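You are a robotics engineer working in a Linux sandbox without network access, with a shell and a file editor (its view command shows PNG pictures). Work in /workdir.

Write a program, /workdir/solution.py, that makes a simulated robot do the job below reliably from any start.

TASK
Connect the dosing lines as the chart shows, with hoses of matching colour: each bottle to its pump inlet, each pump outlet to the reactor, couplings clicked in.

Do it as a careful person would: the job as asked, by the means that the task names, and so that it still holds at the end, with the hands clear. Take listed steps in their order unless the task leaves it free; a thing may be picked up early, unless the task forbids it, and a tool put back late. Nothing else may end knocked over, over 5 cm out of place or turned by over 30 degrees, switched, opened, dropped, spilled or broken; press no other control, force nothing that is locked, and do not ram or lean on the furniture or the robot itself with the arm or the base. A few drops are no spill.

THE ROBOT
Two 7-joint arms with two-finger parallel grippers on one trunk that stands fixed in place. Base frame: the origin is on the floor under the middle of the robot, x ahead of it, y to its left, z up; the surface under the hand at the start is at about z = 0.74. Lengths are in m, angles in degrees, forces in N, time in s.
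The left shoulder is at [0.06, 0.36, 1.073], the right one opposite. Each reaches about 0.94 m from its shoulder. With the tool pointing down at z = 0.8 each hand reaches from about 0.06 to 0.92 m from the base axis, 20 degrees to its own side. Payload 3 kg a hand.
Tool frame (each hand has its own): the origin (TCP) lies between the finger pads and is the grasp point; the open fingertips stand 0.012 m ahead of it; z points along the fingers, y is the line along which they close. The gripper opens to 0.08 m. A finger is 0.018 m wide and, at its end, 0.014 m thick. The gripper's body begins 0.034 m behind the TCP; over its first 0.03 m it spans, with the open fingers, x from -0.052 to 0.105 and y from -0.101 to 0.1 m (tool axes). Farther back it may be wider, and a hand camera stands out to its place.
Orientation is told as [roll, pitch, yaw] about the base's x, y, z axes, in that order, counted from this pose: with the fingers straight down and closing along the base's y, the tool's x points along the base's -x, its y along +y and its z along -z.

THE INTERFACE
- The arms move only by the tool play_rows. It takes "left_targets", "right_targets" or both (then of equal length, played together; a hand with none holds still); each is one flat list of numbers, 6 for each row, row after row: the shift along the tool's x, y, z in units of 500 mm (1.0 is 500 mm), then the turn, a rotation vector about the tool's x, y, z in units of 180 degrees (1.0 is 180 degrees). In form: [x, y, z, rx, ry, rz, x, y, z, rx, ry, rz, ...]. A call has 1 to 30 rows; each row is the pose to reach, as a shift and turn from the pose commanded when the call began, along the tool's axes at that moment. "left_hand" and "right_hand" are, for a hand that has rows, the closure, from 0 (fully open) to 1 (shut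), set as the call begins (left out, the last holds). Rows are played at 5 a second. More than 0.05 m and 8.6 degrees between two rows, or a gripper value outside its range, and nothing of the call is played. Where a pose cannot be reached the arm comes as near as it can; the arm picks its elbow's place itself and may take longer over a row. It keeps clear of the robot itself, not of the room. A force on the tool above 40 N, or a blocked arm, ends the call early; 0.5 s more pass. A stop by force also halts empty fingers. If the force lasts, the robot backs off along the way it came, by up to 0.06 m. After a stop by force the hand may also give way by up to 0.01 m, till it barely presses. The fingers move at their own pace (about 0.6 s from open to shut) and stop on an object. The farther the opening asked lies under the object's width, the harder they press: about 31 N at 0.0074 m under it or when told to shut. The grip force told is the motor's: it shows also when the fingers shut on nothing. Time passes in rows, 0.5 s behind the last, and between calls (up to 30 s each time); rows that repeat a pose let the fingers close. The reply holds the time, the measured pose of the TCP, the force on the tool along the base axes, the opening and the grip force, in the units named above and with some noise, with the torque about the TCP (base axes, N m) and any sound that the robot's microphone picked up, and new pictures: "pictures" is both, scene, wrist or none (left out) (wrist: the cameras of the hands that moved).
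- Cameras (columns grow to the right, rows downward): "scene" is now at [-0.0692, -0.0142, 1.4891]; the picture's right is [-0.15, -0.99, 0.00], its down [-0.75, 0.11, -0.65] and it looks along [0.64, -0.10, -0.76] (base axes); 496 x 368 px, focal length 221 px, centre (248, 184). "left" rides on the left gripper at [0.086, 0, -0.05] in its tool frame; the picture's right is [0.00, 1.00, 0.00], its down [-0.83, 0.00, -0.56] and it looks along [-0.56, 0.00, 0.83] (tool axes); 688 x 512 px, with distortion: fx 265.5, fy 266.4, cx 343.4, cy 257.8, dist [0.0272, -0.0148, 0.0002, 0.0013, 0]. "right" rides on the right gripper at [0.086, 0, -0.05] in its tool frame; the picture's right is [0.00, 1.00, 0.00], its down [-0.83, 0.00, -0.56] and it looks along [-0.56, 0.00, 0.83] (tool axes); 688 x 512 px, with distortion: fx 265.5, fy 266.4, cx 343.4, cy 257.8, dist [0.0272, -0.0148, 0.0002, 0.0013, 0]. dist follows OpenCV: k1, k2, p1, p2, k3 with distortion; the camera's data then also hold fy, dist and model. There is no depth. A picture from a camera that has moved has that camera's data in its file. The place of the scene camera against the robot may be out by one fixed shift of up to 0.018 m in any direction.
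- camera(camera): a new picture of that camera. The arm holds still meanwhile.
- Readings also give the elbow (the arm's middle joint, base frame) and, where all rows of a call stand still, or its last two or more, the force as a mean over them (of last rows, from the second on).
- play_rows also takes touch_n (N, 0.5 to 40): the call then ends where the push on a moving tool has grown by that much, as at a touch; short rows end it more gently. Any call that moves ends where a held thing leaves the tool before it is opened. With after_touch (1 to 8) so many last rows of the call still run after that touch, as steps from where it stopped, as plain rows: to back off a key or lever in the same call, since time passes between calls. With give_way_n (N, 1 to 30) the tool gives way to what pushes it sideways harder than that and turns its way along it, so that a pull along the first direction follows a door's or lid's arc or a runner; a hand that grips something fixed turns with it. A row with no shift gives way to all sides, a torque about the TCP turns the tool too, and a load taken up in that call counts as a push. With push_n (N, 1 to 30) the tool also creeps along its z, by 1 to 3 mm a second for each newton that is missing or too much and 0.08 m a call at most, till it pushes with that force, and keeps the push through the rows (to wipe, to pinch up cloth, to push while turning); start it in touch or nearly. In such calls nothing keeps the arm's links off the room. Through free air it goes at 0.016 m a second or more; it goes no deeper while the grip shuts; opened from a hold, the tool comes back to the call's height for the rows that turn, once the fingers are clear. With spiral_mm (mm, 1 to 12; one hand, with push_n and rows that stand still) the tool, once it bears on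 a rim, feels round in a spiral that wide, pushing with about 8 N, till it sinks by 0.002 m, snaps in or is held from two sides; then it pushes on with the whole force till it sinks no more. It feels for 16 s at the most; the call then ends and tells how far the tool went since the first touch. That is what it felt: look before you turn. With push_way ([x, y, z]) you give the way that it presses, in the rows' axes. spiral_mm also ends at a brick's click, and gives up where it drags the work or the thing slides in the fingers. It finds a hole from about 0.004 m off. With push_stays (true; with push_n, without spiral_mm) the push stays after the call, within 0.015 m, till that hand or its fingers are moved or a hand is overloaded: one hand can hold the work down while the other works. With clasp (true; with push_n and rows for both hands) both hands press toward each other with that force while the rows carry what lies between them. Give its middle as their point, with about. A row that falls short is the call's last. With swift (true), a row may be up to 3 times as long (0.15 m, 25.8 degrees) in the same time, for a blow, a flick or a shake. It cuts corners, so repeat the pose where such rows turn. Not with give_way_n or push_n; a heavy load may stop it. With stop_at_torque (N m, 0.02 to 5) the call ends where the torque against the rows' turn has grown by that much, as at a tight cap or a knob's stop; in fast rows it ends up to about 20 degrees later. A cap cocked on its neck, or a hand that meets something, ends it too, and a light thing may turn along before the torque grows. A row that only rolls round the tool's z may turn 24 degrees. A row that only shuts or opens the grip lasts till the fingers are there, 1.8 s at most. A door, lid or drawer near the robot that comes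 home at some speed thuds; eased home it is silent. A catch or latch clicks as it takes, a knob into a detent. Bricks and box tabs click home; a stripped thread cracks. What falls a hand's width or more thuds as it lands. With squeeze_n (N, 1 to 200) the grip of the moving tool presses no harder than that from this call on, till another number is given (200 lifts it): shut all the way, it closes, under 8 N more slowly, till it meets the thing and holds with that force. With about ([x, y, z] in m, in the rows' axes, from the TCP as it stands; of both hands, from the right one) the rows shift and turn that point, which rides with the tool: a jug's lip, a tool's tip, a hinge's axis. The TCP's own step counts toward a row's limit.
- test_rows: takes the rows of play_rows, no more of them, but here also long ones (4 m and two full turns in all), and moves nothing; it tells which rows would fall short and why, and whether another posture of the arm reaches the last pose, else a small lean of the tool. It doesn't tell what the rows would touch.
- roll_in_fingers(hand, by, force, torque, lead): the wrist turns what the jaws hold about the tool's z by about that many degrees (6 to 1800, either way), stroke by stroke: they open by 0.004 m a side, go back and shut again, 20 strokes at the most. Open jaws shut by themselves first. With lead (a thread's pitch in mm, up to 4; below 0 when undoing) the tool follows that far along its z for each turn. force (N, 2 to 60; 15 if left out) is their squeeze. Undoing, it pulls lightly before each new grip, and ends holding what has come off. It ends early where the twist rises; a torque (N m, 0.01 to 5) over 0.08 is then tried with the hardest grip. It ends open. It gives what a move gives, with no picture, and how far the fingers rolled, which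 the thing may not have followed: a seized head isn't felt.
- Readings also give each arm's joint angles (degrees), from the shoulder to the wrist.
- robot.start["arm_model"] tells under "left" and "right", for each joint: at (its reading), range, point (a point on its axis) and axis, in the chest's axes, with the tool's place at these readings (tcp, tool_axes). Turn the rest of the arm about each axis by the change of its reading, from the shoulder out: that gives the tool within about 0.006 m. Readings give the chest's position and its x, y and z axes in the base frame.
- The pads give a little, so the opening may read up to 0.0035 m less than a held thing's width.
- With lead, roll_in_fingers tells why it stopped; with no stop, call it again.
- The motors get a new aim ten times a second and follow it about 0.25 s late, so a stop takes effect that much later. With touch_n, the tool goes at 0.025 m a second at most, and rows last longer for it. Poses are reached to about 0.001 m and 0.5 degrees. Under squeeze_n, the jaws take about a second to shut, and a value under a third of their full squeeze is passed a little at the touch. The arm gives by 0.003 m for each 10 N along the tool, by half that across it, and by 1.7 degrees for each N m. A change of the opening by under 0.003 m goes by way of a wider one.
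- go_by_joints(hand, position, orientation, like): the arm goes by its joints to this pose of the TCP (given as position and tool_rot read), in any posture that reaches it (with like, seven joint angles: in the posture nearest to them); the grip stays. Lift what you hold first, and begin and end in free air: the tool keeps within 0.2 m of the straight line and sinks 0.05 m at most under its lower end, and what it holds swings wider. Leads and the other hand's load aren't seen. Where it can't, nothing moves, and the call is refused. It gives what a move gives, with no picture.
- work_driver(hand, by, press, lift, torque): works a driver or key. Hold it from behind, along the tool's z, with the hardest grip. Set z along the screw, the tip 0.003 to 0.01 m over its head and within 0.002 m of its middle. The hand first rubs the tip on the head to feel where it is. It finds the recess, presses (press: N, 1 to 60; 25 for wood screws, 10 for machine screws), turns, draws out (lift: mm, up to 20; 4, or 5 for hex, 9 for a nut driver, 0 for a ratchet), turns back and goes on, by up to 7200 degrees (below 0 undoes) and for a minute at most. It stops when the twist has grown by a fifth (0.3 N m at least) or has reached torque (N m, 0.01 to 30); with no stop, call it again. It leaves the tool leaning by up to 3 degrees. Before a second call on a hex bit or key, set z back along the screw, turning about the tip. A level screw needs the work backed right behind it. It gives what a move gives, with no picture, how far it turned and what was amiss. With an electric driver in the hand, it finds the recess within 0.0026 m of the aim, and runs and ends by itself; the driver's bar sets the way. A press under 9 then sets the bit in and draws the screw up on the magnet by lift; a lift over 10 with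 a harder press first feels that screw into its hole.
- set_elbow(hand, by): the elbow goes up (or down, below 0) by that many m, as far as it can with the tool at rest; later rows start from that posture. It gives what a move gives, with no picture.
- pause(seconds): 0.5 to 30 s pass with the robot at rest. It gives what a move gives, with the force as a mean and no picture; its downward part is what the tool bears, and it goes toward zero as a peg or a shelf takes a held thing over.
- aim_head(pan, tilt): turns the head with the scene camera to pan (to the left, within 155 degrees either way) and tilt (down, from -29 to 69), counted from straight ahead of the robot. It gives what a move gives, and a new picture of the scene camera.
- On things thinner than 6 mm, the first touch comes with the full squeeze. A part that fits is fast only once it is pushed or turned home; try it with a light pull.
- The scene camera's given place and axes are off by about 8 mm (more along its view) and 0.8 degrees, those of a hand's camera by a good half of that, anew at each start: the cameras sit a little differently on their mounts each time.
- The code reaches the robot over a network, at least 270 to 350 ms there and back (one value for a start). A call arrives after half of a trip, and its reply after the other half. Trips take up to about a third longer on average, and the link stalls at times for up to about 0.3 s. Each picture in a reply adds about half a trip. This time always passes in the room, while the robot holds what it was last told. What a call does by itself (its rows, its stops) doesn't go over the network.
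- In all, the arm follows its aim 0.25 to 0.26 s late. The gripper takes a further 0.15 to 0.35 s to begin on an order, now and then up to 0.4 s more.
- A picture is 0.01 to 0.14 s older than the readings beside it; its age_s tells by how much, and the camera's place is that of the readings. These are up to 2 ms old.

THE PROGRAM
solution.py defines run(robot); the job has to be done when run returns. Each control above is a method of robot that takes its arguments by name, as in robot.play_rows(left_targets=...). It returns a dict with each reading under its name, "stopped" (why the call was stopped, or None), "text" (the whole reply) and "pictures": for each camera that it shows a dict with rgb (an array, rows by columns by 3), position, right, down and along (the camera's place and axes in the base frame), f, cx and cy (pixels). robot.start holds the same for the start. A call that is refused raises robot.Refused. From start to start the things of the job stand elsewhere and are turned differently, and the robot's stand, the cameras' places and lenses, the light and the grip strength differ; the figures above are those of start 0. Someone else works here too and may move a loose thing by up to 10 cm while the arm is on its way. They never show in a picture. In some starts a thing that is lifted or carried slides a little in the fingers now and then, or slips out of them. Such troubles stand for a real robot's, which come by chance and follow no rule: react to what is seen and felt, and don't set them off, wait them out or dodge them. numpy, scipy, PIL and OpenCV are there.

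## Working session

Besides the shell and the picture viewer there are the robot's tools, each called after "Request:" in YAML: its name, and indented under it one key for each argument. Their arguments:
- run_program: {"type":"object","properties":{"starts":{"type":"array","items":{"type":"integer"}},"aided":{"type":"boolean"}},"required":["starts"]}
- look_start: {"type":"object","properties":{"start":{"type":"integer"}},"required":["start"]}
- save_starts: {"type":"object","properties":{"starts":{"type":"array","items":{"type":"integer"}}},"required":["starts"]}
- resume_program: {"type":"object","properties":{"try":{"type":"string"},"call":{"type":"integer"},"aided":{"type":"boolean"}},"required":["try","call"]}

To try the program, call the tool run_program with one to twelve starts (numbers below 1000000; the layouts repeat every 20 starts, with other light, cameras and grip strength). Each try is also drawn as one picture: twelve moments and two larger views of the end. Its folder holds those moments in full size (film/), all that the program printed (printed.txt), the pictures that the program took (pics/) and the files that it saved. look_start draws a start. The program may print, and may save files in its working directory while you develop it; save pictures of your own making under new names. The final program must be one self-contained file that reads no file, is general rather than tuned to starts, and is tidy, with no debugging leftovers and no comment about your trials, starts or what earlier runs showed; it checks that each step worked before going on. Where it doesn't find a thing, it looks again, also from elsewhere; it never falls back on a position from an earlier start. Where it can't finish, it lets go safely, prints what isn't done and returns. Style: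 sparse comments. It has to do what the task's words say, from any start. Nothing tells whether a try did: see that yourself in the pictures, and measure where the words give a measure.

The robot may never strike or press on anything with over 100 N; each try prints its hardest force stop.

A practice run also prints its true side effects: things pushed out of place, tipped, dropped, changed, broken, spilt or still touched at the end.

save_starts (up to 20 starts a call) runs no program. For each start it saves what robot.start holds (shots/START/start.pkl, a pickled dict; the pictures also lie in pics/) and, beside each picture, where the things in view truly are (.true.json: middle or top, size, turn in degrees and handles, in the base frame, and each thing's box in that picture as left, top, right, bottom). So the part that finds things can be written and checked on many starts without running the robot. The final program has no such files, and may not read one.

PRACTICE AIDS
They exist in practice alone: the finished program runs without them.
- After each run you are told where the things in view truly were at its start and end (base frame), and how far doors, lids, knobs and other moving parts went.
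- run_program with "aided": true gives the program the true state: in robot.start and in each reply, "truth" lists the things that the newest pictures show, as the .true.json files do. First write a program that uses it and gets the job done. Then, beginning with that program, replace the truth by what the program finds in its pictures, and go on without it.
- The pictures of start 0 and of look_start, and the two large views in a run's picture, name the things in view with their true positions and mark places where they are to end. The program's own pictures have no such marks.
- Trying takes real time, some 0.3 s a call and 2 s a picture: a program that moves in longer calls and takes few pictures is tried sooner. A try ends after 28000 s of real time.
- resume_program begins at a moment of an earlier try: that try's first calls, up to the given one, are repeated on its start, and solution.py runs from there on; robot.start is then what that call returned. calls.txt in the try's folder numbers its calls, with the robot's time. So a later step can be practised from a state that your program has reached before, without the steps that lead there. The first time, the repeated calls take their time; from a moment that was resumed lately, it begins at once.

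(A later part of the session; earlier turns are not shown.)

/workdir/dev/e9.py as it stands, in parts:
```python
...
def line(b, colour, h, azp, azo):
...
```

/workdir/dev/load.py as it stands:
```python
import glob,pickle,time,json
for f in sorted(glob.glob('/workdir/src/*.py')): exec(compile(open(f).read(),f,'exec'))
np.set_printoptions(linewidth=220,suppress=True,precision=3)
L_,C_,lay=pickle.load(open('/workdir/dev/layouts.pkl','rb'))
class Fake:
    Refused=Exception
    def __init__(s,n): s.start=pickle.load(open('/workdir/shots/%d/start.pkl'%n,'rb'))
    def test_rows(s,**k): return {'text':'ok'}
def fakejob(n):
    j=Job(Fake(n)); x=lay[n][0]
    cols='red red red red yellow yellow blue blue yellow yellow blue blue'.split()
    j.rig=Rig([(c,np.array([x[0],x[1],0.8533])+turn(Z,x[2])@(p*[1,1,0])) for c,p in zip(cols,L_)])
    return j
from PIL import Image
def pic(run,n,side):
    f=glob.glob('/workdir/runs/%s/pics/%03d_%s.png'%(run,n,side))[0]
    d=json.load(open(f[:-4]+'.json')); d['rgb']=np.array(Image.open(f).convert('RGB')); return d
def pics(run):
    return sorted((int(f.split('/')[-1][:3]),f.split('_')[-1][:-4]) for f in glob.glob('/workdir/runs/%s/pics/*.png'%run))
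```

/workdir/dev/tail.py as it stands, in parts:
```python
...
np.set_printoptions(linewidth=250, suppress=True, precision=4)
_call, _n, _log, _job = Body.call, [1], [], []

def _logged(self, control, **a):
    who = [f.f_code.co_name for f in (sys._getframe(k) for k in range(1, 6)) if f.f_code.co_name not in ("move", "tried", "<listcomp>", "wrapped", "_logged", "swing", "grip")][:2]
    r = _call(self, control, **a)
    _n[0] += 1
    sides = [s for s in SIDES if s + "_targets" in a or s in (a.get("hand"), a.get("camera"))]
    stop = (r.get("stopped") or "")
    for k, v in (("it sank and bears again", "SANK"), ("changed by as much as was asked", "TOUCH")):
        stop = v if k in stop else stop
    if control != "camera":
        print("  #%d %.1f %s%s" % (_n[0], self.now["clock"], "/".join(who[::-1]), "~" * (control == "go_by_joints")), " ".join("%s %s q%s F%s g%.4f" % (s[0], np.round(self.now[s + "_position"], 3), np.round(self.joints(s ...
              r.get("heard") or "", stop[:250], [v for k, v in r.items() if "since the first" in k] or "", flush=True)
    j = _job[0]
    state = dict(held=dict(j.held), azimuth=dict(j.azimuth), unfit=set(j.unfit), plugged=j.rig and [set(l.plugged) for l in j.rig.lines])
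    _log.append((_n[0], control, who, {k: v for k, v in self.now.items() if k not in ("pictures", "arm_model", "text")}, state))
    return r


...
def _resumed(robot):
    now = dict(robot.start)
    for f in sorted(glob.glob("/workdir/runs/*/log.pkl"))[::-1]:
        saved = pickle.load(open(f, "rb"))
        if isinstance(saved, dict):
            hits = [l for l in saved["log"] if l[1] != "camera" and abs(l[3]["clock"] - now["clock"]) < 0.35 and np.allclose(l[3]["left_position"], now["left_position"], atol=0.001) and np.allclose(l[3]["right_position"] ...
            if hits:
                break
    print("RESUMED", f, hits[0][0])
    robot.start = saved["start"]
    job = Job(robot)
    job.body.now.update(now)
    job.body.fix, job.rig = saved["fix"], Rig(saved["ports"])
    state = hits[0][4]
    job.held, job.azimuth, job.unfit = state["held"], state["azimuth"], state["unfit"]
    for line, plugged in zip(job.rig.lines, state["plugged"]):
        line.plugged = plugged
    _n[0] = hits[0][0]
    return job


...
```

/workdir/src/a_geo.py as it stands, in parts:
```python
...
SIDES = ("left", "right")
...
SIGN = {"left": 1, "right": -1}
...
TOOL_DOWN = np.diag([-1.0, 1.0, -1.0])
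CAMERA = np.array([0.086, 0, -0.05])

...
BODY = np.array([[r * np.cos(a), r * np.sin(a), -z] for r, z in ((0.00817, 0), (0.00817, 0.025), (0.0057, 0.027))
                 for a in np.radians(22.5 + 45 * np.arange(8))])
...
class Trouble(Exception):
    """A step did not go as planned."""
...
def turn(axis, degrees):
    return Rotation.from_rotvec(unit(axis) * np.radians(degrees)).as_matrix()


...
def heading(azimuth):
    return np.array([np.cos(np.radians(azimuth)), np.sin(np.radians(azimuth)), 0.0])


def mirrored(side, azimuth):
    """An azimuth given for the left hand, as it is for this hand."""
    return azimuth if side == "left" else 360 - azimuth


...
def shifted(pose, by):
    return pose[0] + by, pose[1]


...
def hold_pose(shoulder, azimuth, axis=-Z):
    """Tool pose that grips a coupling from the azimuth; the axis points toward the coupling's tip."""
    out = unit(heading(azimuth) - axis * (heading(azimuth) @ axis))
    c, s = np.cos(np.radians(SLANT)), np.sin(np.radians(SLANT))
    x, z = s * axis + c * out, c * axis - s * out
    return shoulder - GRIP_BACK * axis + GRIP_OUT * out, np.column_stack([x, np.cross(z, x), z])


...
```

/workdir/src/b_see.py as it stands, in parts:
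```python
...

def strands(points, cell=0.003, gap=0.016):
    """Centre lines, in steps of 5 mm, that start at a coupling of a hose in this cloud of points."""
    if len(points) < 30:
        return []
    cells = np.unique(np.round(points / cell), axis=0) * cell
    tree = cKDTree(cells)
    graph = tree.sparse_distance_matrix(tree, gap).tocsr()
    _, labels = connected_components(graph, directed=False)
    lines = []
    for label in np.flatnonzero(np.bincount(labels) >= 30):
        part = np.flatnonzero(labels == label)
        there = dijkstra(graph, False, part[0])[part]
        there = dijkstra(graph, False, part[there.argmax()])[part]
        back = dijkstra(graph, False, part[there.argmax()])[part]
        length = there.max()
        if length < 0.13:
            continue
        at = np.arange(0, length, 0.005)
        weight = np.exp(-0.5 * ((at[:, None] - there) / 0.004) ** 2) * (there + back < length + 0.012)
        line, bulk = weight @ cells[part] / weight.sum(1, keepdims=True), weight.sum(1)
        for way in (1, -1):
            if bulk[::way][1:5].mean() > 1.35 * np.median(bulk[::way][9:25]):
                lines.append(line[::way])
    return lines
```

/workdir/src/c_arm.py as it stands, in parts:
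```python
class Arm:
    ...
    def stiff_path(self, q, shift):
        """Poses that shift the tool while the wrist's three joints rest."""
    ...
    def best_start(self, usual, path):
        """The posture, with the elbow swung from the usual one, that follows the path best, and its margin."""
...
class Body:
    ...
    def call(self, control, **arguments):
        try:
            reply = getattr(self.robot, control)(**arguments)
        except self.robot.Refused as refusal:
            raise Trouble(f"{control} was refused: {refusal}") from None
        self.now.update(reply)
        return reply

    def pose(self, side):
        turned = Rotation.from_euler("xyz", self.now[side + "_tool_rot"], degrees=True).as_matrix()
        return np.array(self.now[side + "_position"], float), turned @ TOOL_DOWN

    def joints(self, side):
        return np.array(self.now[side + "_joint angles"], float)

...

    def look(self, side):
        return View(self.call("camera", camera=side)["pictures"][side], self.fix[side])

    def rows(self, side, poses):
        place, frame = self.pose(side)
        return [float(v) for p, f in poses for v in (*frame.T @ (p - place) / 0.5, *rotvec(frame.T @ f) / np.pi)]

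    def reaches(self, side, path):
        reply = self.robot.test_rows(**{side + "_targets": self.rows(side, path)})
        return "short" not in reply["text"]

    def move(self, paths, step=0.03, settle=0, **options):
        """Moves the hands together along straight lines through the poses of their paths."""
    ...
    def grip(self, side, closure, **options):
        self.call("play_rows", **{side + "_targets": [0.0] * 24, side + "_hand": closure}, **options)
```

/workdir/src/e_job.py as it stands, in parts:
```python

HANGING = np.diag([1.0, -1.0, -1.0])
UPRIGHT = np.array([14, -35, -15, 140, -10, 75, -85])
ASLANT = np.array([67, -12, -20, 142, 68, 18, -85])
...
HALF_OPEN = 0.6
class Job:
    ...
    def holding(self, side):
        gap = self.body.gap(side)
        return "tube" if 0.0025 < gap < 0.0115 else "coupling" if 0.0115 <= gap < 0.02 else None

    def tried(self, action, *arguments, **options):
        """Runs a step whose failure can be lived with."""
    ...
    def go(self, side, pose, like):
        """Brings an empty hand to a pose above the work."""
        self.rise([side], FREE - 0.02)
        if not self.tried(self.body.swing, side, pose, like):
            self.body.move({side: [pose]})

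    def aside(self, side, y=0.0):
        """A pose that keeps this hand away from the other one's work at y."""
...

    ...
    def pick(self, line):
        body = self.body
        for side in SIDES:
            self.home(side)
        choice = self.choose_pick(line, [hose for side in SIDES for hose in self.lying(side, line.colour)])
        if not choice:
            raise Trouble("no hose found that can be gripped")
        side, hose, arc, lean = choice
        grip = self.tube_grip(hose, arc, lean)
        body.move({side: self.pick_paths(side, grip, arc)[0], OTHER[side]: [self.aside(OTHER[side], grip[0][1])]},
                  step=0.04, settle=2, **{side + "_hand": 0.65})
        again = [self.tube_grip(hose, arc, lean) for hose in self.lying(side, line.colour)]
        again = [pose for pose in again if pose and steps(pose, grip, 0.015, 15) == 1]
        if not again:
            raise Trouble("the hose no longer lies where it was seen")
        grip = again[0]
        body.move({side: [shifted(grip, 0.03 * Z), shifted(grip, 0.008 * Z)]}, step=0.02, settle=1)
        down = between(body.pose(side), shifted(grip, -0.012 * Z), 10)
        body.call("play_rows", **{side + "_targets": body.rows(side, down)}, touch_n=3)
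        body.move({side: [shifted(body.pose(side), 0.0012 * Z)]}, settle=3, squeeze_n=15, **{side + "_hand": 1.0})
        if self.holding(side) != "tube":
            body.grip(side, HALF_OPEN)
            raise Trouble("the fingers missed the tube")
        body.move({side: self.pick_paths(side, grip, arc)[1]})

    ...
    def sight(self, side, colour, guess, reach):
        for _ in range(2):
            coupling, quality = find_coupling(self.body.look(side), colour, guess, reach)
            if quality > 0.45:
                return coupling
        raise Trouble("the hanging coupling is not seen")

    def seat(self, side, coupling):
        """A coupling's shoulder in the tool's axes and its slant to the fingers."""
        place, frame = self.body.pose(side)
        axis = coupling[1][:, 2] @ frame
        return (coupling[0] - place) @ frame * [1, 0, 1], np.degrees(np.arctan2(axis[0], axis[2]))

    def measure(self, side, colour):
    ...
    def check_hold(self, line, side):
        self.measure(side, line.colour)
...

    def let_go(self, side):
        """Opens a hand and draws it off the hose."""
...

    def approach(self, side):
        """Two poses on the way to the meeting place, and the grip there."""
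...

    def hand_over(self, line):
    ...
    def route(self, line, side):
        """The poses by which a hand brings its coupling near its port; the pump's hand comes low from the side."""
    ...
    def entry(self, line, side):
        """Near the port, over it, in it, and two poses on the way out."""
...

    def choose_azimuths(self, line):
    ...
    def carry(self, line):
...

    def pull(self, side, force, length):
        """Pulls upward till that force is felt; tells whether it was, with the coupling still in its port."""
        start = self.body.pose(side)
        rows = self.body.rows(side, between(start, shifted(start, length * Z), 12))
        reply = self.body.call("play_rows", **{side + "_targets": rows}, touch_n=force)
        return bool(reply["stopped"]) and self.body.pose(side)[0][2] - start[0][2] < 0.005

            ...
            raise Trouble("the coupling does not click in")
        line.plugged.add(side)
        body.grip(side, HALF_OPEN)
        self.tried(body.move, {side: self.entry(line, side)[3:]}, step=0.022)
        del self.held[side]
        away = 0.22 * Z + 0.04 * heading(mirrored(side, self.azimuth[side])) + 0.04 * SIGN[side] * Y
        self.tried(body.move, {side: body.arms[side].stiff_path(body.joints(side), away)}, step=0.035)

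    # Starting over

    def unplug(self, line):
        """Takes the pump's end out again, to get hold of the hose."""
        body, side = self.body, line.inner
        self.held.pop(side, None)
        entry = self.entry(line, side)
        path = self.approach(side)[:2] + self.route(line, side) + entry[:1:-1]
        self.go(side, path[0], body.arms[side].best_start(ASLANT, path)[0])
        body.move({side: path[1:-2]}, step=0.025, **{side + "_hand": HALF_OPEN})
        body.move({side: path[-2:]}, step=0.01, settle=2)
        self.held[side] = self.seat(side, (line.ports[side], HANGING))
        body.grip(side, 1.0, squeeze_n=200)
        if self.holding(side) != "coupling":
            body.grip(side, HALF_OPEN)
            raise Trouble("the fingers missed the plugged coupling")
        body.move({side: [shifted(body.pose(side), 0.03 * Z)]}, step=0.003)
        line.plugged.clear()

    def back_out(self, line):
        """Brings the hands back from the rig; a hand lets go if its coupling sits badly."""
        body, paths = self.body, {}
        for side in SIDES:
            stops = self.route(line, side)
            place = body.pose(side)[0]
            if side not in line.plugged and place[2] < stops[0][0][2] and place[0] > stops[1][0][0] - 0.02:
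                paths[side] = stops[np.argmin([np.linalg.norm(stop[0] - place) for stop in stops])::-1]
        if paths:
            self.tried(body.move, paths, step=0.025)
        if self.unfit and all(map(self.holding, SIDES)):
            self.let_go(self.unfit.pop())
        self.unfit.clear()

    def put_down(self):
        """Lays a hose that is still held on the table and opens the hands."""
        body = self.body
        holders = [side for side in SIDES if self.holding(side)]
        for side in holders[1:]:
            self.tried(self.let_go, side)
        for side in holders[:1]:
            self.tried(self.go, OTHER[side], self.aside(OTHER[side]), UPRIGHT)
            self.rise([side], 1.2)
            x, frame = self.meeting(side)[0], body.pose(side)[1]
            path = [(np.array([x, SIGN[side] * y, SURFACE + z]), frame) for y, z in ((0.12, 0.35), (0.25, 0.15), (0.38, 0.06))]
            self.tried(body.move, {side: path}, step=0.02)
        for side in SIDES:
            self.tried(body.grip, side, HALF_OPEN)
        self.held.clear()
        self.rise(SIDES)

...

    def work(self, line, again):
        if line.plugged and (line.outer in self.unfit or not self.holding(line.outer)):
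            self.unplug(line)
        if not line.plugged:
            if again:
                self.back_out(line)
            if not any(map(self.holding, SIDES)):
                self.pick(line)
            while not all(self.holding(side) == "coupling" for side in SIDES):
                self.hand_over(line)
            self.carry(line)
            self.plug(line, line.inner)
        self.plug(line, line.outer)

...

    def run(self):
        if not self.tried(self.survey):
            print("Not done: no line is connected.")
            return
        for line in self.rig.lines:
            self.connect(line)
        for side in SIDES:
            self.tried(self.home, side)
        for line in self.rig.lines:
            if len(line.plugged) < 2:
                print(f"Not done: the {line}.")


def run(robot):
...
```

```bash
cd /workdir
python3 - <<'EOF'
p='/workdir/src/e_job.py'; s=open(p).read()
s=s.replace('''        body.move({side: [shifted(body.pose(side), 0.0012 * Z)]}, settle=3, squeeze_n=15, **{side + "_hand": 1.0})
''','''        body.move({side: [shifted(body.pose(side), 0.0012 * Z)]})
        body.grip(side, 1.0, squeeze_n=15)
''')
s=s.replace('''            if quality > 0.45:
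                return coupling
''','''            if quality > 0.45:
                return plumbed(coupling)
''')
s=s.replace('''        axis = coupling[1][:, 2]
        return hold_pose(coupling[0], mirrored(side, 105), -Z if -axis[2] > np.cos(np.radians(5)) else axis)
''','''        return hold_pose(coupling[0], mirrored(side, 105), -coupling[1][:, 2])
''') if False else s
a=s.index("    def pull(self, side, force, length):"); b=s.index("    # Starting over")
s=s[:a]+'''    def press(self, line, side, **options):
        """Pushes the coupling down; tells whether it was heard to click at the right depth."""
        body = self.body
        reply = body.call("play_rows", **{side + "_targets": [0.0] * 30}, push_n=18,
                          push_way=(-Z @ body.pose(side)[1]).tolist(), **options)
        return "snap" in str(reply.get("heard")) and body.pose(side)[0][2] < self.entry(line, side)[2][0][2] + 0.005

    def push_in(self, line, side):
        body, over = self.body, self.entry(line, side)[1]
        body.move({side: [over]}, step=0.012, settle=3)
        free = body.load(side)
        if self.press(line, side, spiral_mm=5):
            return
        place, frame = body.pose(side)
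        self.tried(body.move, {side: [(np.r_[place[:2], over[0][2]], frame)]}, step=0.005, settle=4)
        # The bottles stand loose: one that comes up with the coupling is set down at once.
        if body.load(side) < free + 0.9:
            raise Trouble("no click")
        self.press(line, side, spiral_mm=1)

    def plug(self, line, side):
        for _ in range(3):
            self.tried(self.body.move, {side: [self.entry(line, side)[0]]}, step=0.025, settle=1)
            self.check_hold(line, side)
            if self.tried(self.push_in, line, side):
                line.plugged.add(side)
                self.leave(line, side)
                return
        self.unfit.add(side)
        raise Trouble("the coupling does not click in")

    def leave(self, line, side):
        """Opens a hand at its port and takes it up and away."""
        body = self.body
        self.tried(body.grip, side, HALF_OPEN)
        way_out = [pose for pose in self.entry(line, side)[3:] if pose[0][2] > body.pose(side)[0][2]]
        self.held.pop(side, None)
        if way_out:
            self.tried(body.move, {side: way_out}, step=0.022)
        away = 0.22 * Z + 0.04 * heading(mirrored(side, self.azimuth[side])) + 0.04 * SIGN[side] * Y
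        self.tried(body.move, {side: body.arms[side].stiff_path(body.joints(side), away)}, step=0.035)

'''+s[b:]
a=s.index("    def unplug(self, line):"); b=s.index("    def put_down(self):")
s=s[:a]+'''    def unplug(self, line):
        """Takes the pump's end out again, to get hold of the hose."""
        body, side = self.body, line.inner
        self.go(line.outer, self.aside(line.outer, self.rig.centre[1]), UPRIGHT)
        self.held.clear()
        path = self.approach(side)[:2] + self.route(line, side) + self.entry(line, side)[:1:-1]
        self.go(side, path[0], body.arms[side].best_start(ASLANT, path)[0])
        try:
            body.move({side: path[1:-2]}, step=0.025, **{side + "_hand": HALF_OPEN})
            body.move({side: path[-2:]}, step=0.01, settle=2)
            self.held[side] = self.seat(side, (line.ports[side], HANGING))
            body.grip(side, 1.0, squeeze_n=200)
            if self.holding(side) != "coupling":
                raise Trouble("the fingers missed the plugged coupling")
            body.move({side: [shifted(body.pose(side), 0.03 * Z)]}, step=0.003)
        except Trouble:
            self.leave(line, side)
            raise
        line.plugged.clear()
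        self.back_out(line, [side])

    def back_out(self, line, sides):
        """Brings hands back from the rig by the way they came."""
        paths = {}
        for side in sides:
            stops, place = self.route(line, side), self.body.pose(side)[0]
            paths[side] = stops[np.argmin([np.linalg.norm(stop[0] - place) for stop in stops])::-1]
        self.tried(self.body.move, paths, step=0.025)

'''+s[b:]
s=s.replace('''    def put_down(self):
        """Lays a hose that is still held on the table and opens the hands."""
        body = self.body
        holders = [side for side in SIDES if self.holding(side)]
''','''    def put_down(self):
        """Lays a hose that is still held on the table and opens the hands."""
        body = self.body
        holders = [side for side in SIDES if self.holding(side)]
''')
a=s.index("    def work(self, line, again):"); b=s.index("    def run(self):")
s=s[:a]+'''    def work(self, line):
        if line.plugged:
            self.unplug(line)
        if not any(map(self.holding, SIDES)):
            self.pick(line)
        while not all(self.holding(side) == "coupling" for side in SIDES):
            self.hand_over(line)
        self.unfit.clear()
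        try:
            self.carry(line)
            self.plug(line, line.inner)
            self.plug(line, line.outer)
        except Trouble:
            if line.plugged:
                self.leave(line, line.outer)
            else:
                self.back_out(line, SIDES)
                if all(map(self.holding, SIDES)):
                    self.let_go(self.unfit.pop() if self.unfit else line.inner)
            raise

    def connect(self, line):
        self.choose_azimuths(line)
        if not any(self.tried(self.work, line) for _ in range(8)):
            self.put_down()

'''+s[b:]
s=s.replace('''        axis = coupling[1][:, 2]
        return hold_pose(coupling[0], mirrored(side, 105), -Z if -axis[2] > np.cos(np.radians(5)) else axis)
''','''        return hold_pose(coupling[0], mirrored(side, 105), coupling[1][:, 2])
''')
s=s.replace("HANGING = np.diag([1.0, -1.0, -1.0])\n","")
open(p,'w').write(s)
p='/workdir/src/a_geo.py'; s=open(p).read()
s=s.replace("CAMERA = np","HANGING = np.diag([1.0, -1.0, -1.0])\nCAMERA = np",1)
open(p,'w').write(s)
p='/workdir/src/b_see.py'; s=open(p).read()
s=s.replace('''def strands(''','''def plumbed(coupling):
    """A coupling that seems to hang nearly straight is taken as plumb: one picture tells a small tilt poorly."""
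    axis = coupling[1][:, 2]
    if -axis[2] < np.cos(np.radians(6)):
        return coupling
    return coupling[0] + (axis + Z) * BODY[:, 2].min() / 2, HANGING


def strands(''')
open(p,'w').write(s)
p='/workdir/src/c_arm.py'; s=open(p).read()
s=s.replace('''        reply = self.robot.test_rows(**{side + "_targets": self.rows(side, path)})
        return "short" not in reply["text"]''','''        return "short" not in self.call("test_rows", **{side + "_targets": self.rows(side, path)})["text"]''')
s=s.replace('''    def look(self, side):''','''    def load(self, side):
        """The weight that the hand bore when it last stood still."""
        return -self.now[side + "_mean force"][2]

    def look(self, side):''')
open(p,'w').write(s)
p='/workdir/dev/tail.py'; s=open(p).read()
s=s.replace("Body.call, [1], [], []","Body.call, [0], [], []").replace('if control != "camera":','if control not in ("camera", "test_rows"):')
a=s.index('    for f in sorted(glob.glob("/workdir/runs/*/log.pkl"))'); b=s.index("    robot.start = saved")
s=s[:a]+'''    saved = pickle.load(open("/workdir/runs/%s/log.pkl" % RESUME[0], "rb"))
    hits = [l for l in saved["log"] if l[0] == RESUME[1]]
    _log.extend(l for l in saved["log"] if l[0] <= RESUME[1])
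    print("RESUMED", RESUME, hits[0][3]["left_position"], now["left_position"], hits[0][3]["right_position"], now["right_position"])
'''+s[b:]
open(p,'w').write(s)
EOF
grep -n "def taking" -A3 src/e_job.py; grep -n "mean force" runs/0*/printed.txt | head -3 | cut -c1-300; sh dev/build.sh dev/tail.py; python3 - <<'EOF'
exec(open('/workdir/dev/load.py').read())
c=(np.array([0.4,0,1.0]),HANGING@turn(X,4)); print(c[0]-0.0135*c[1][:,2], plumbed(c)[0]+0.0135*Z)
S=pickle.load(open('/workdir/runs/018_start3/log.pkl','rb'))
for l in S['log'][70:75]: print(l[0],l[1],{k:v for k,v in l[3].items() if 'mean' in k})
EOF
```

```text
269:    def taking(self, side, coupling):
270-        return hold_pose(coupling[0], mirrored(side, 105), coupling[1][:, 2])
271-
272-    # Plugging in
runs/004_start0/printed.txt:8:clock: 19.3 | left_position: [0.41, 0.2981, 0.7597] | left_tool_rot: [0.2, -0.4, 87.7] | left_contact_force: [0.1, 0.4, 0.1] | left_mean force: [-0.07, -0.09, -0.1] | left_finger_gap: 0.0147 | left_grasp_force: 31.3 | left_joint angles: [10.7, 17.8, -0.9, 160.6, -2.2, 1
runs/007_start0/printed.txt:5:clock: 9.6 | left_position: [0.4497, 0.2999, 1.0502] | left_tool_rot: [0.0, 0.0, 0.0] | left_contact_force: [-0.6, 0.1, -0.4] | left_mean force: [0.02, 0.02, -0.27] | left_finger_gap: 0.0801 | left_grasp_force: 0.1 | left_joint angles: [13.0, -25.7, -4.0, 148.0, -2.1, 5
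runs/008_start0/printed.txt:4:clock: 11.7 | left_position: [0.5012, 0.2105, 0.7591] | left_tool_rot: [0.2, 0.0, -92.8] | left_contact_force: [-0.8, 0.5, 0.8] | left_mean force: [0.09, 0.09, -0.12] | left_finger_gap: 0.005 | left_grasp_force: 16.5 | left_joint angles: [17.6, 25.7, 0.8, 141.5, -1.8, 1
1078 solution.py
[ 0.4   -0.001  1.013] [ 0.4   -0.001  1.013]
72 camera {'left_mean force': [-0.09, 0.02, -0.14], 'right_mean force': [-0.03, 0.08, -0.26]}
73 play_rows {'left_mean force': [0.37, 0.22, 0.24], 'right_mean force': [0.18, -0.02, -0.6]}
74 play_rows {'left_mean force': [-0.74, 0.68, 6.11], 'right_mean force': [0.12, -0.11, 0.03]}
75 play_rows {'left_mean force': [-0.74, 0.68, 6.11], 'right_mean force': [0.12, -0.11, 0.03]}
76 play_rows {'left_mean force': [-0.12, 0.05, -0.06], 'right_mean force': [0.06, 0.07, -0.04]}
```

Request:
run_program:
  starts: [0,1,2,4,5,6,7,8,9,10,12,14]
  aided: true

```text
start 0: the program ran to its end; ended at 698 s after 339 calls; force stops 0; side effects: none; picture: runs/019_start0/film.png
truly, at the start (base frame, m): red hose middle [0.404, 0.118, 0.75]; red coupling middle [0.411, 0.297, 0.754], turned 132.0 degrees; red coupling middle [0.396, -0.062, 0.754], turned 130.0 degrees; yellow hose middle [0.451, 0.116, 0.75]; yellow coupling middle [0.458, 0.295, 0.754], turned 132.0 degrees; yellow coupling middle [0.443, -0.064, 0.754], turned 130.0 degrees; blue hose middle [0.498, 0.114, 0.75]; blue coupling middle [0.505, 0.294, 0.754], turned 132.0 degrees; blue coupling middle [0.49, -0.066, 0.754], turned 130.0 degrees; yellow hose middle [0.402, -0.371, 0.75]; yellow coupling middle [0.407, -0.191, 0.754], turned 133.0 degrees; yellow coupling middle [0.396, -0.551, 0.754], turned 131.0 degrees; blue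 hose middle [0.449, -0.372, 0.75]; blue coupling middle [0.454, -0.192, 0.754], turned 133.0 degrees; blue coupling middle [0.443, -0.552, 0.754], turned 131.0 degrees; red hose middle [0.496, -0.374, 0.75]
truly, at the end (base frame, m): red hose middle [0.64, -0.236, 0.952]; red coupling middle [0.597, -0.183, 0.859], turned -36.0 degrees; red coupling middle [0.678, -0.308, 0.86], turned -95.0 degrees; yellow hose middle [0.646, -0.207, 0.956]; yellow coupling middle [0.651, -0.182, 0.86], turned -18.0 degrees; yellow coupling middle [0.649, -0.259, 0.859], turned -45.0 degrees; blue hose middle [0.656, -0.23, 0.95]; blue coupling middle [0.705, -0.181, 0.859], turned -34.0 degrees; blue coupling middle [0.621, -0.309, 0.859], turned -84.0 degrees; yellow hose middle [0.688, -0.049, 0.951]; yellow coupling middle [0.706, 0.029, 0.86], turned -94.0 degrees; yellow coupling middle [0.649, -0.092, 0.859], turned -128.0 degrees; blue hose middle [0.64, -0.047, 0.948]; blue coupling middle [0.581, 0.027, 0.86], turned -90.0 degrees; blue coupling middle [0.703, -0.091, 0.859], turned -137.0 degrees; red hose middle [0.627, -0.048, 0.952]
0 136  60  20 -82] F[-1  0  1] g0.0155   
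    held #319 left s 0.0241 out 0.0088 slant 43.8 err [ 0.1  1.2 -1.7] true tilt 2 q [0.78] seen 0.0093 43.6
  #320 648.2 work/carry l [ 0.526 -0.225  0.933] q[ 72  37 -23  99  86  25 -92] F[0 0 0] g0.0155 r [ 0.529 -0.392  1.056] q[  59  -31  -72  137   18   55 -100] F[0 0 0] g0.0148   
    held #321 left s 0.0241 out 0.0088 slant 43.8 err [-0.4  0.4 -1.6] true tilt 2 q [0.67] seen 0.0097 43.5
    held #322 right s 0.0261 out 0.0084 slant 44.1 err [ 0.3 -0.1 -1.6] true tilt 0 q [0.76] seen 0.0093 42.9
  #323 652.3 work/carry l [ 0.555 -0.172  0.922] q[105  61 -60 105  61  13   4] F[-1 -1  0] g0.0155 r [ 0.673 -0.356  1.006] q[ 111  -38 -113  111   12   54  -98] F[ 0 -1  1] g0.0149   
  #324 653.5 work/plug l [ 0.57  -0.175  0.92 ] q[103  62 -60 102  61  14   5] F[0 1 0] g0.0155   
    held #325 left s 0.0244 out 0.0088 slant 43.8 err [-0.5  0.3 -2. ] true tilt 2 q [0.67] seen 0.0097 43.3
  #326 656.3 plug/push_in l [ 0.588 -0.18   0.895] q[ 99  66 -57  97  63  14   4] F[0 1 0] g0.0155   
  #327 660.9 push_in/press l [ 0.587 -0.181  0.875] q[ 98  68 -56  96  63  11   5] F[1 0 0] g0.0155 snap SANK [[-0.0002, -0.0006, -0.0065]]
  #328 662.9 plug/leave l [ 0.587 -0.18   0.875] q[ 98  68 -56  96  63  11   5] F[-1  1  0] g0.0316   
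  #329 664.8 plug/leave l [ 0.54  -0.168  0.926] q[108  60 -61 108  61  12   5] F[0 0 1] g0.0316   
  #330 667.2 plug/leave l [ 0.504 -0.108  1.132] q[134  40 -88 123  62  13   4] F[ 0 -1  0] g0.0316   
  #331 669.1 work/plug r [ 0.675 -0.336  0.923] q[ 118  -45 -119  113    8   45 -100] F[ 1  0 -1] g0.0149   
    held #332 right s 0.0252 out 0.0084 slant 44.1 err [-0.1  0.5 -2.2] true tilt 0 q [0.78] seen 0.0096 42.8
  #333 671.8 plug/push_in r [ 0.676 -0.317  0.896] q[ 121  -48 -121  114    7   41 -100] F[0 0 0] g0.0149   
  #334 683.5 push_in/press r [ 0.678 -0.317  0.877] q[ 122  -50 -122  113    5   40  -99] F[1 0 0] g0.0144 snap SANK [[0.0011, -0.0006, -0.0058]]
  #335 685.5 plug/leave r [ 0.678 -0.317  0.877] q[ 122  -50 -122  113    5   40  -99] F[ 1  0 -1] g0.0316   
  #336 687.4 plug/leave r [ 0.672 -0.366  0.926] q[ 114  -46 -118  112    6   48 -100] F[-1  1  0] g0.0316   
  #337 690.0 plug/leave r [ 0.664 -0.436  1.13 ] q[  83  -13  -90  115    9   48 -102] F[0 1 0] g0.0316   
  #338 694.4 home/go~ l [0.46  0.163 1.13 ] q[ 18 -16  12 126 -10  77 -57] F[0 1 0] g0.0316   
  #339 697.6 home/go~ r [ 0.46  -0.437  1.13 ] q[ 10 -29 -13 138 -22  70 -83] F[1 0 0] g0.0316   
wall 02:53:20

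start 1: the program ran to its end; ended at 868 s after 656 calls; force stops 0; side effects: none; picture: runs/019_start1/film.png
truly, at the start (base frame, m): red hose middle [0.288, 0.284, 0.75]; red coupling middle [0.286, 0.464, 0.754], turned 135.0 degrees; red coupling middle [0.29, 0.104, 0.754], turned 133.0 degrees; yellow hose middle [0.335, 0.285, 0.75]; yellow coupling middle [0.333, 0.465, 0.754], turned 135.0 degrees; yellow coupling middle [0.337, 0.105, 0.754], turned 133.0 degrees; blue hose middle [0.382, 0.285, 0.75]; blue coupling middle [0.38, 0.465, 0.754], turned 135.0 degrees; blue coupling middle [0.384, 0.105, 0.754], turned 133.0 degrees; yellow hose middle [0.309, -0.218, 0.75]; yellow coupling middle [0.307, -0.038, 0.754], turned 135.0 degrees; yellow coupling middle [0.31, -0.398, 0.754], turned 133.0 degrees; blue hose middle [0.356, -0.217, 0.75]; blue coupling middle [0.357, -0.397, 0.754], turned 133.0 degrees; red hose middle [0.403, -0.217, 0.75]; red coupling middle [0.401, -0.037, 0.754], turned 135.0 degrees
truly, at the end (base frame, m): red hose middle [0.288, 0.284, 0.75]; red coupling middle [0.286, 0.464, 0.754], turned -163.0 degrees; red coupling middle [0.29, 0.104, 0.754], turned -164.0 degrees; yellow hose middle [0.335, 0.285, 0.75]; yellow coupling middle [0.333, 0.465, 0.754], turned -163.0 degrees; yellow coupling middle [0.337, 0.105, 0.754], turned -164.0 degrees; blue hose middle [0.55, -0.073, 0.946]; blue coupling middle [0.598, -0.03, 0.86], turned -63.0 degrees; blue coupling middle [0.513, -0.158, 0.859], turned -92.0 degrees; yellow hose middle [0.309, -0.218, 0.75]; yellow coupling middle [0.307, -0.038, 0.754], turned -164.0 degrees; yellow coupling middle [0.31, -0.398, 0.754], turned -164.0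 degrees; blue hose middle [0.356, -0.217, 0.75]; blue coupling middle [0.354, -0.037, 0.754], turned -164.0 degrees; blue coupling middle [0.357, -0.397, 0.754], turned -164.0 degrees; red hose middle [0.538, -0.099, 0.952]
[1 0 0] g0.0324   
    pick #556 [([0.296, 0.096], 77), ([0.286, 0.469], 77)] None
no hose found that can be gripped
  #557 812.1 home/go~ l [0.38  0.314 1.13 ] q[ 16 -41   0 147 -14  78 -70] F[ 0 -1  0] g0.0319   
  #558 813.2 home/go~ r [ 0.38  -0.286  1.13 ] q[ 18 -39   3 146 -12  79 -67] F[-1  0  0] g0.0324   
    pick #572 [([0.286, 0.093], 77), ([0.285, 0.468], 77)] None
no hose found that can be gripped
  #573 820.5 home/go~ l [0.38  0.314 1.13 ] q[ 16 -41   0 147 -14  78 -70] F[ 0  0 -1] g0.0319   
  #574 821.5 home/go~ r [ 0.38  -0.286  1.13 ] q[ 18 -39   3 146 -12  79 -67] F[0 0 0] g0.0324   
    pick #588 [([0.296, 0.096], 77), ([0.286, 0.469], 77)] None
no hose found that can be gripped
  #589 828.9 home/go~ l [0.38  0.314 1.13 ] q[ 16 -41   0 147 -14  78 -70] F[ 0  1 -1] g0.0319   
  #590 830.0 home/go~ r [ 0.38  -0.286  1.13 ] q[ 18 -39   3 146 -12  79 -67] F[-1  0  0] g0.0324   
    pick #604 [([0.286, 0.093], 77), ([0.285, 0.468], 77)] None
no hose found that can be gripped
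  #605 837.4 home/go~ l [0.38  0.314 1.13 ] q[ 16 -41   0 147 -14  78 -70] F[0 0 0] g0.0319   
  #606 838.5 home/go~ r [ 0.38  -0.286  1.13 ] q[ 18 -39   3 146 -12  79 -67] F[-1  0  0] g0.0324   
    pick #620 [([0.296, 0.096], 77), ([0.286, 0.469], 77)] None
no hose found that can be gripped
  #621 846.0 home/go~ l [0.38  0.314 1.13 ] q[ 16 -41   0 147 -14  78 -70] F[0 0 0] g0.0319   
  #622 847.0 home/go~ r [ 0.38  -0.286  1.13 ] q[ 18 -39   3 146 -12  79 -67] F[0 0 0] g0.0324   
    pick #636 [([0.286, 0.093], 77), ([0.285, 0.468], 77)] None
no hose found that can be gripped
  #637 854.6 home/go~ l [0.38  0.314 1.13 ] q[ 16 -41   0 147 -14  78 -70] F[ 0  1 -1] g0.0319   
  #638 855.7 home/go~ r [ 0.38  -0.286  1.13 ] q[ 18 -39   3 146 -12  79 -67] F[0 0 0] g0.0324   
    pick #652 [([0.296, 0.096], 77), ([0.286, 0.469], 77)] None
no hose found that can be gripped
  #653 863.6 connect/put_down l [0.38  0.314 1.13 ] q[ 16 -41   0 147 -14  78 -70] F[0 0 0] g0.0319   
  #654 865.3 connect/put_down r [ 0.38  -0.286  1.13 ] q[ 18 -39   3 146 -12  79 -67] F[0 0 0] g0.0324   
  #655 866.3 home/go~ l [0.38  0.314 1.13 ] q[ 16 -41   0 147 -14  78 -70] F[0 0 0] g0.0319   
  #656 867.3 home/go~ r [ 0.38  -0.286  1.13 ] q[ 18 -39   3 146 -12  79 -67] F[0 0 0] g0.0324   
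Not done: the blue line on the left of the pump.
Not done: the yellow line on the right of the pump.
Not done: the yellow line on the left of the pump.
Not done: the red line on the left of the pump.
wall 02:56:57

start 2: the program ran to its end; ended at 693 s after 363 calls; force stops 1, the hardest at 40 N; side effects: none; picture: runs/019_start2/film.png
truly, at the start (base frame, m): red hose middle [0.297, 0.215, 0.75]; red coupling middle [0.303, 0.395, 0.754], turned 133.0 degrees; red coupling middle [0.29, 0.036, 0.754], turned 130.0 degrees; yellow hose middle [0.344, 0.214, 0.75]; yellow coupling middle [0.35, 0.394, 0.754], turned 133.0 degrees; yellow coupling middle [0.337, 0.034, 0.754], turned 130.0 degrees; blue hose middle [0.391, 0.212, 0.75]; blue coupling middle [0.397, 0.392, 0.754], turned 133.0 degrees; blue coupling middle [0.384, 0.032, 0.754], turned 130.0 degrees; yellow hose middle [0.297, -0.249, 0.75]; yellow coupling middle [0.299, -0.069, 0.754], turned 134.0 degrees; yellow coupling middle [0.294, -0.429, 0.754], turned 131.0 degrees; blue hose middle [0.344, -0.249, 0.75]; blue coupling middle [0.346, -0.069, 0.754], turned 134.0 degrees; blue coupling middle [0.341, -0.429, 0.754], turned 131.0 degrees; red hose middle [0.391, -0.25, 0.75]
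truly, at the end (base frame, m): red hose middle [0.551, -0.136, 0.951]; red coupling middle [0.497, -0.079, 0.859], turned -19.0 degrees; red coupling middle [0.576, -0.205, 0.859], turned -78.0 degrees; yellow hose middle [0.579, -0.117, 0.949]; yellow coupling middle [0.551, -0.078, 0.859], turned -20.0 degrees; yellow coupling middle [0.547, -0.156, 0.859], turned -41.0 degrees; blue hose middle [0.584, 0.086, 0.917]; blue coupling middle [0.485, 0.132, 0.86], turned -102.0 degrees; blue coupling middle [0.605, 0.011, 0.859], turned -149.0 degrees; yellow hose middle [0.601, 0.073, 0.951]; yellow coupling middle [0.61, 0.131, 0.86], turned -102.0 degrees; yellow coupling middle [0.551, 0.011, 0.859], turned -141.0 degrees; blue hose middle [0.56, -0.13, 0.95]; blue coupling middle [0.605, -0.078, 0.859], turned -42.0 degrees; blue coupling middle [0.519, -0.206, 0.859], turned -91.0 degrees; red hose middle [0.536, 0.058, 0.952]
1 144  63  15 -80] F[ 0 -1  0] g0.0153   
    held #343 right s 0.0261 out 0.0089 slant 44.0 err [ 0.3  0.3 -1. ] true tilt 2 q [0.67] seen 0.0094 42.9
  #344 650.4 work/carry l [ 0.428 -0.12   0.931] q[ 101   22  -48  127  106   27 -111] F[ 0  0 -1] g0.0149 r [ 0.432 -0.287  1.056] q[ 32 -38 -36 158  30  48 -98] F[0 0 0] g0.0153   
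    held #345 left s 0.0235 out 0.0073 slant 43.9 err [ 0.3 -0.3 -1.5] true tilt 0 q [0.8] seen 0.0068 43.0
    held #346 right s 0.0260 out 0.0089 slant 44.0 err [ 0.2 -0.  -1.4] true tilt 1 q [0.66] seen 0.0094 43.3
  #347 654.4 work/carry l [ 0.456 -0.067  0.921] q[103  37 -46 113 142 -15 -90] F[0 0 0] g0.0149 r [ 0.572 -0.252  1.008] q[  52    2  -52  132   56   59 -121] F[0 0 0] g0.0153   
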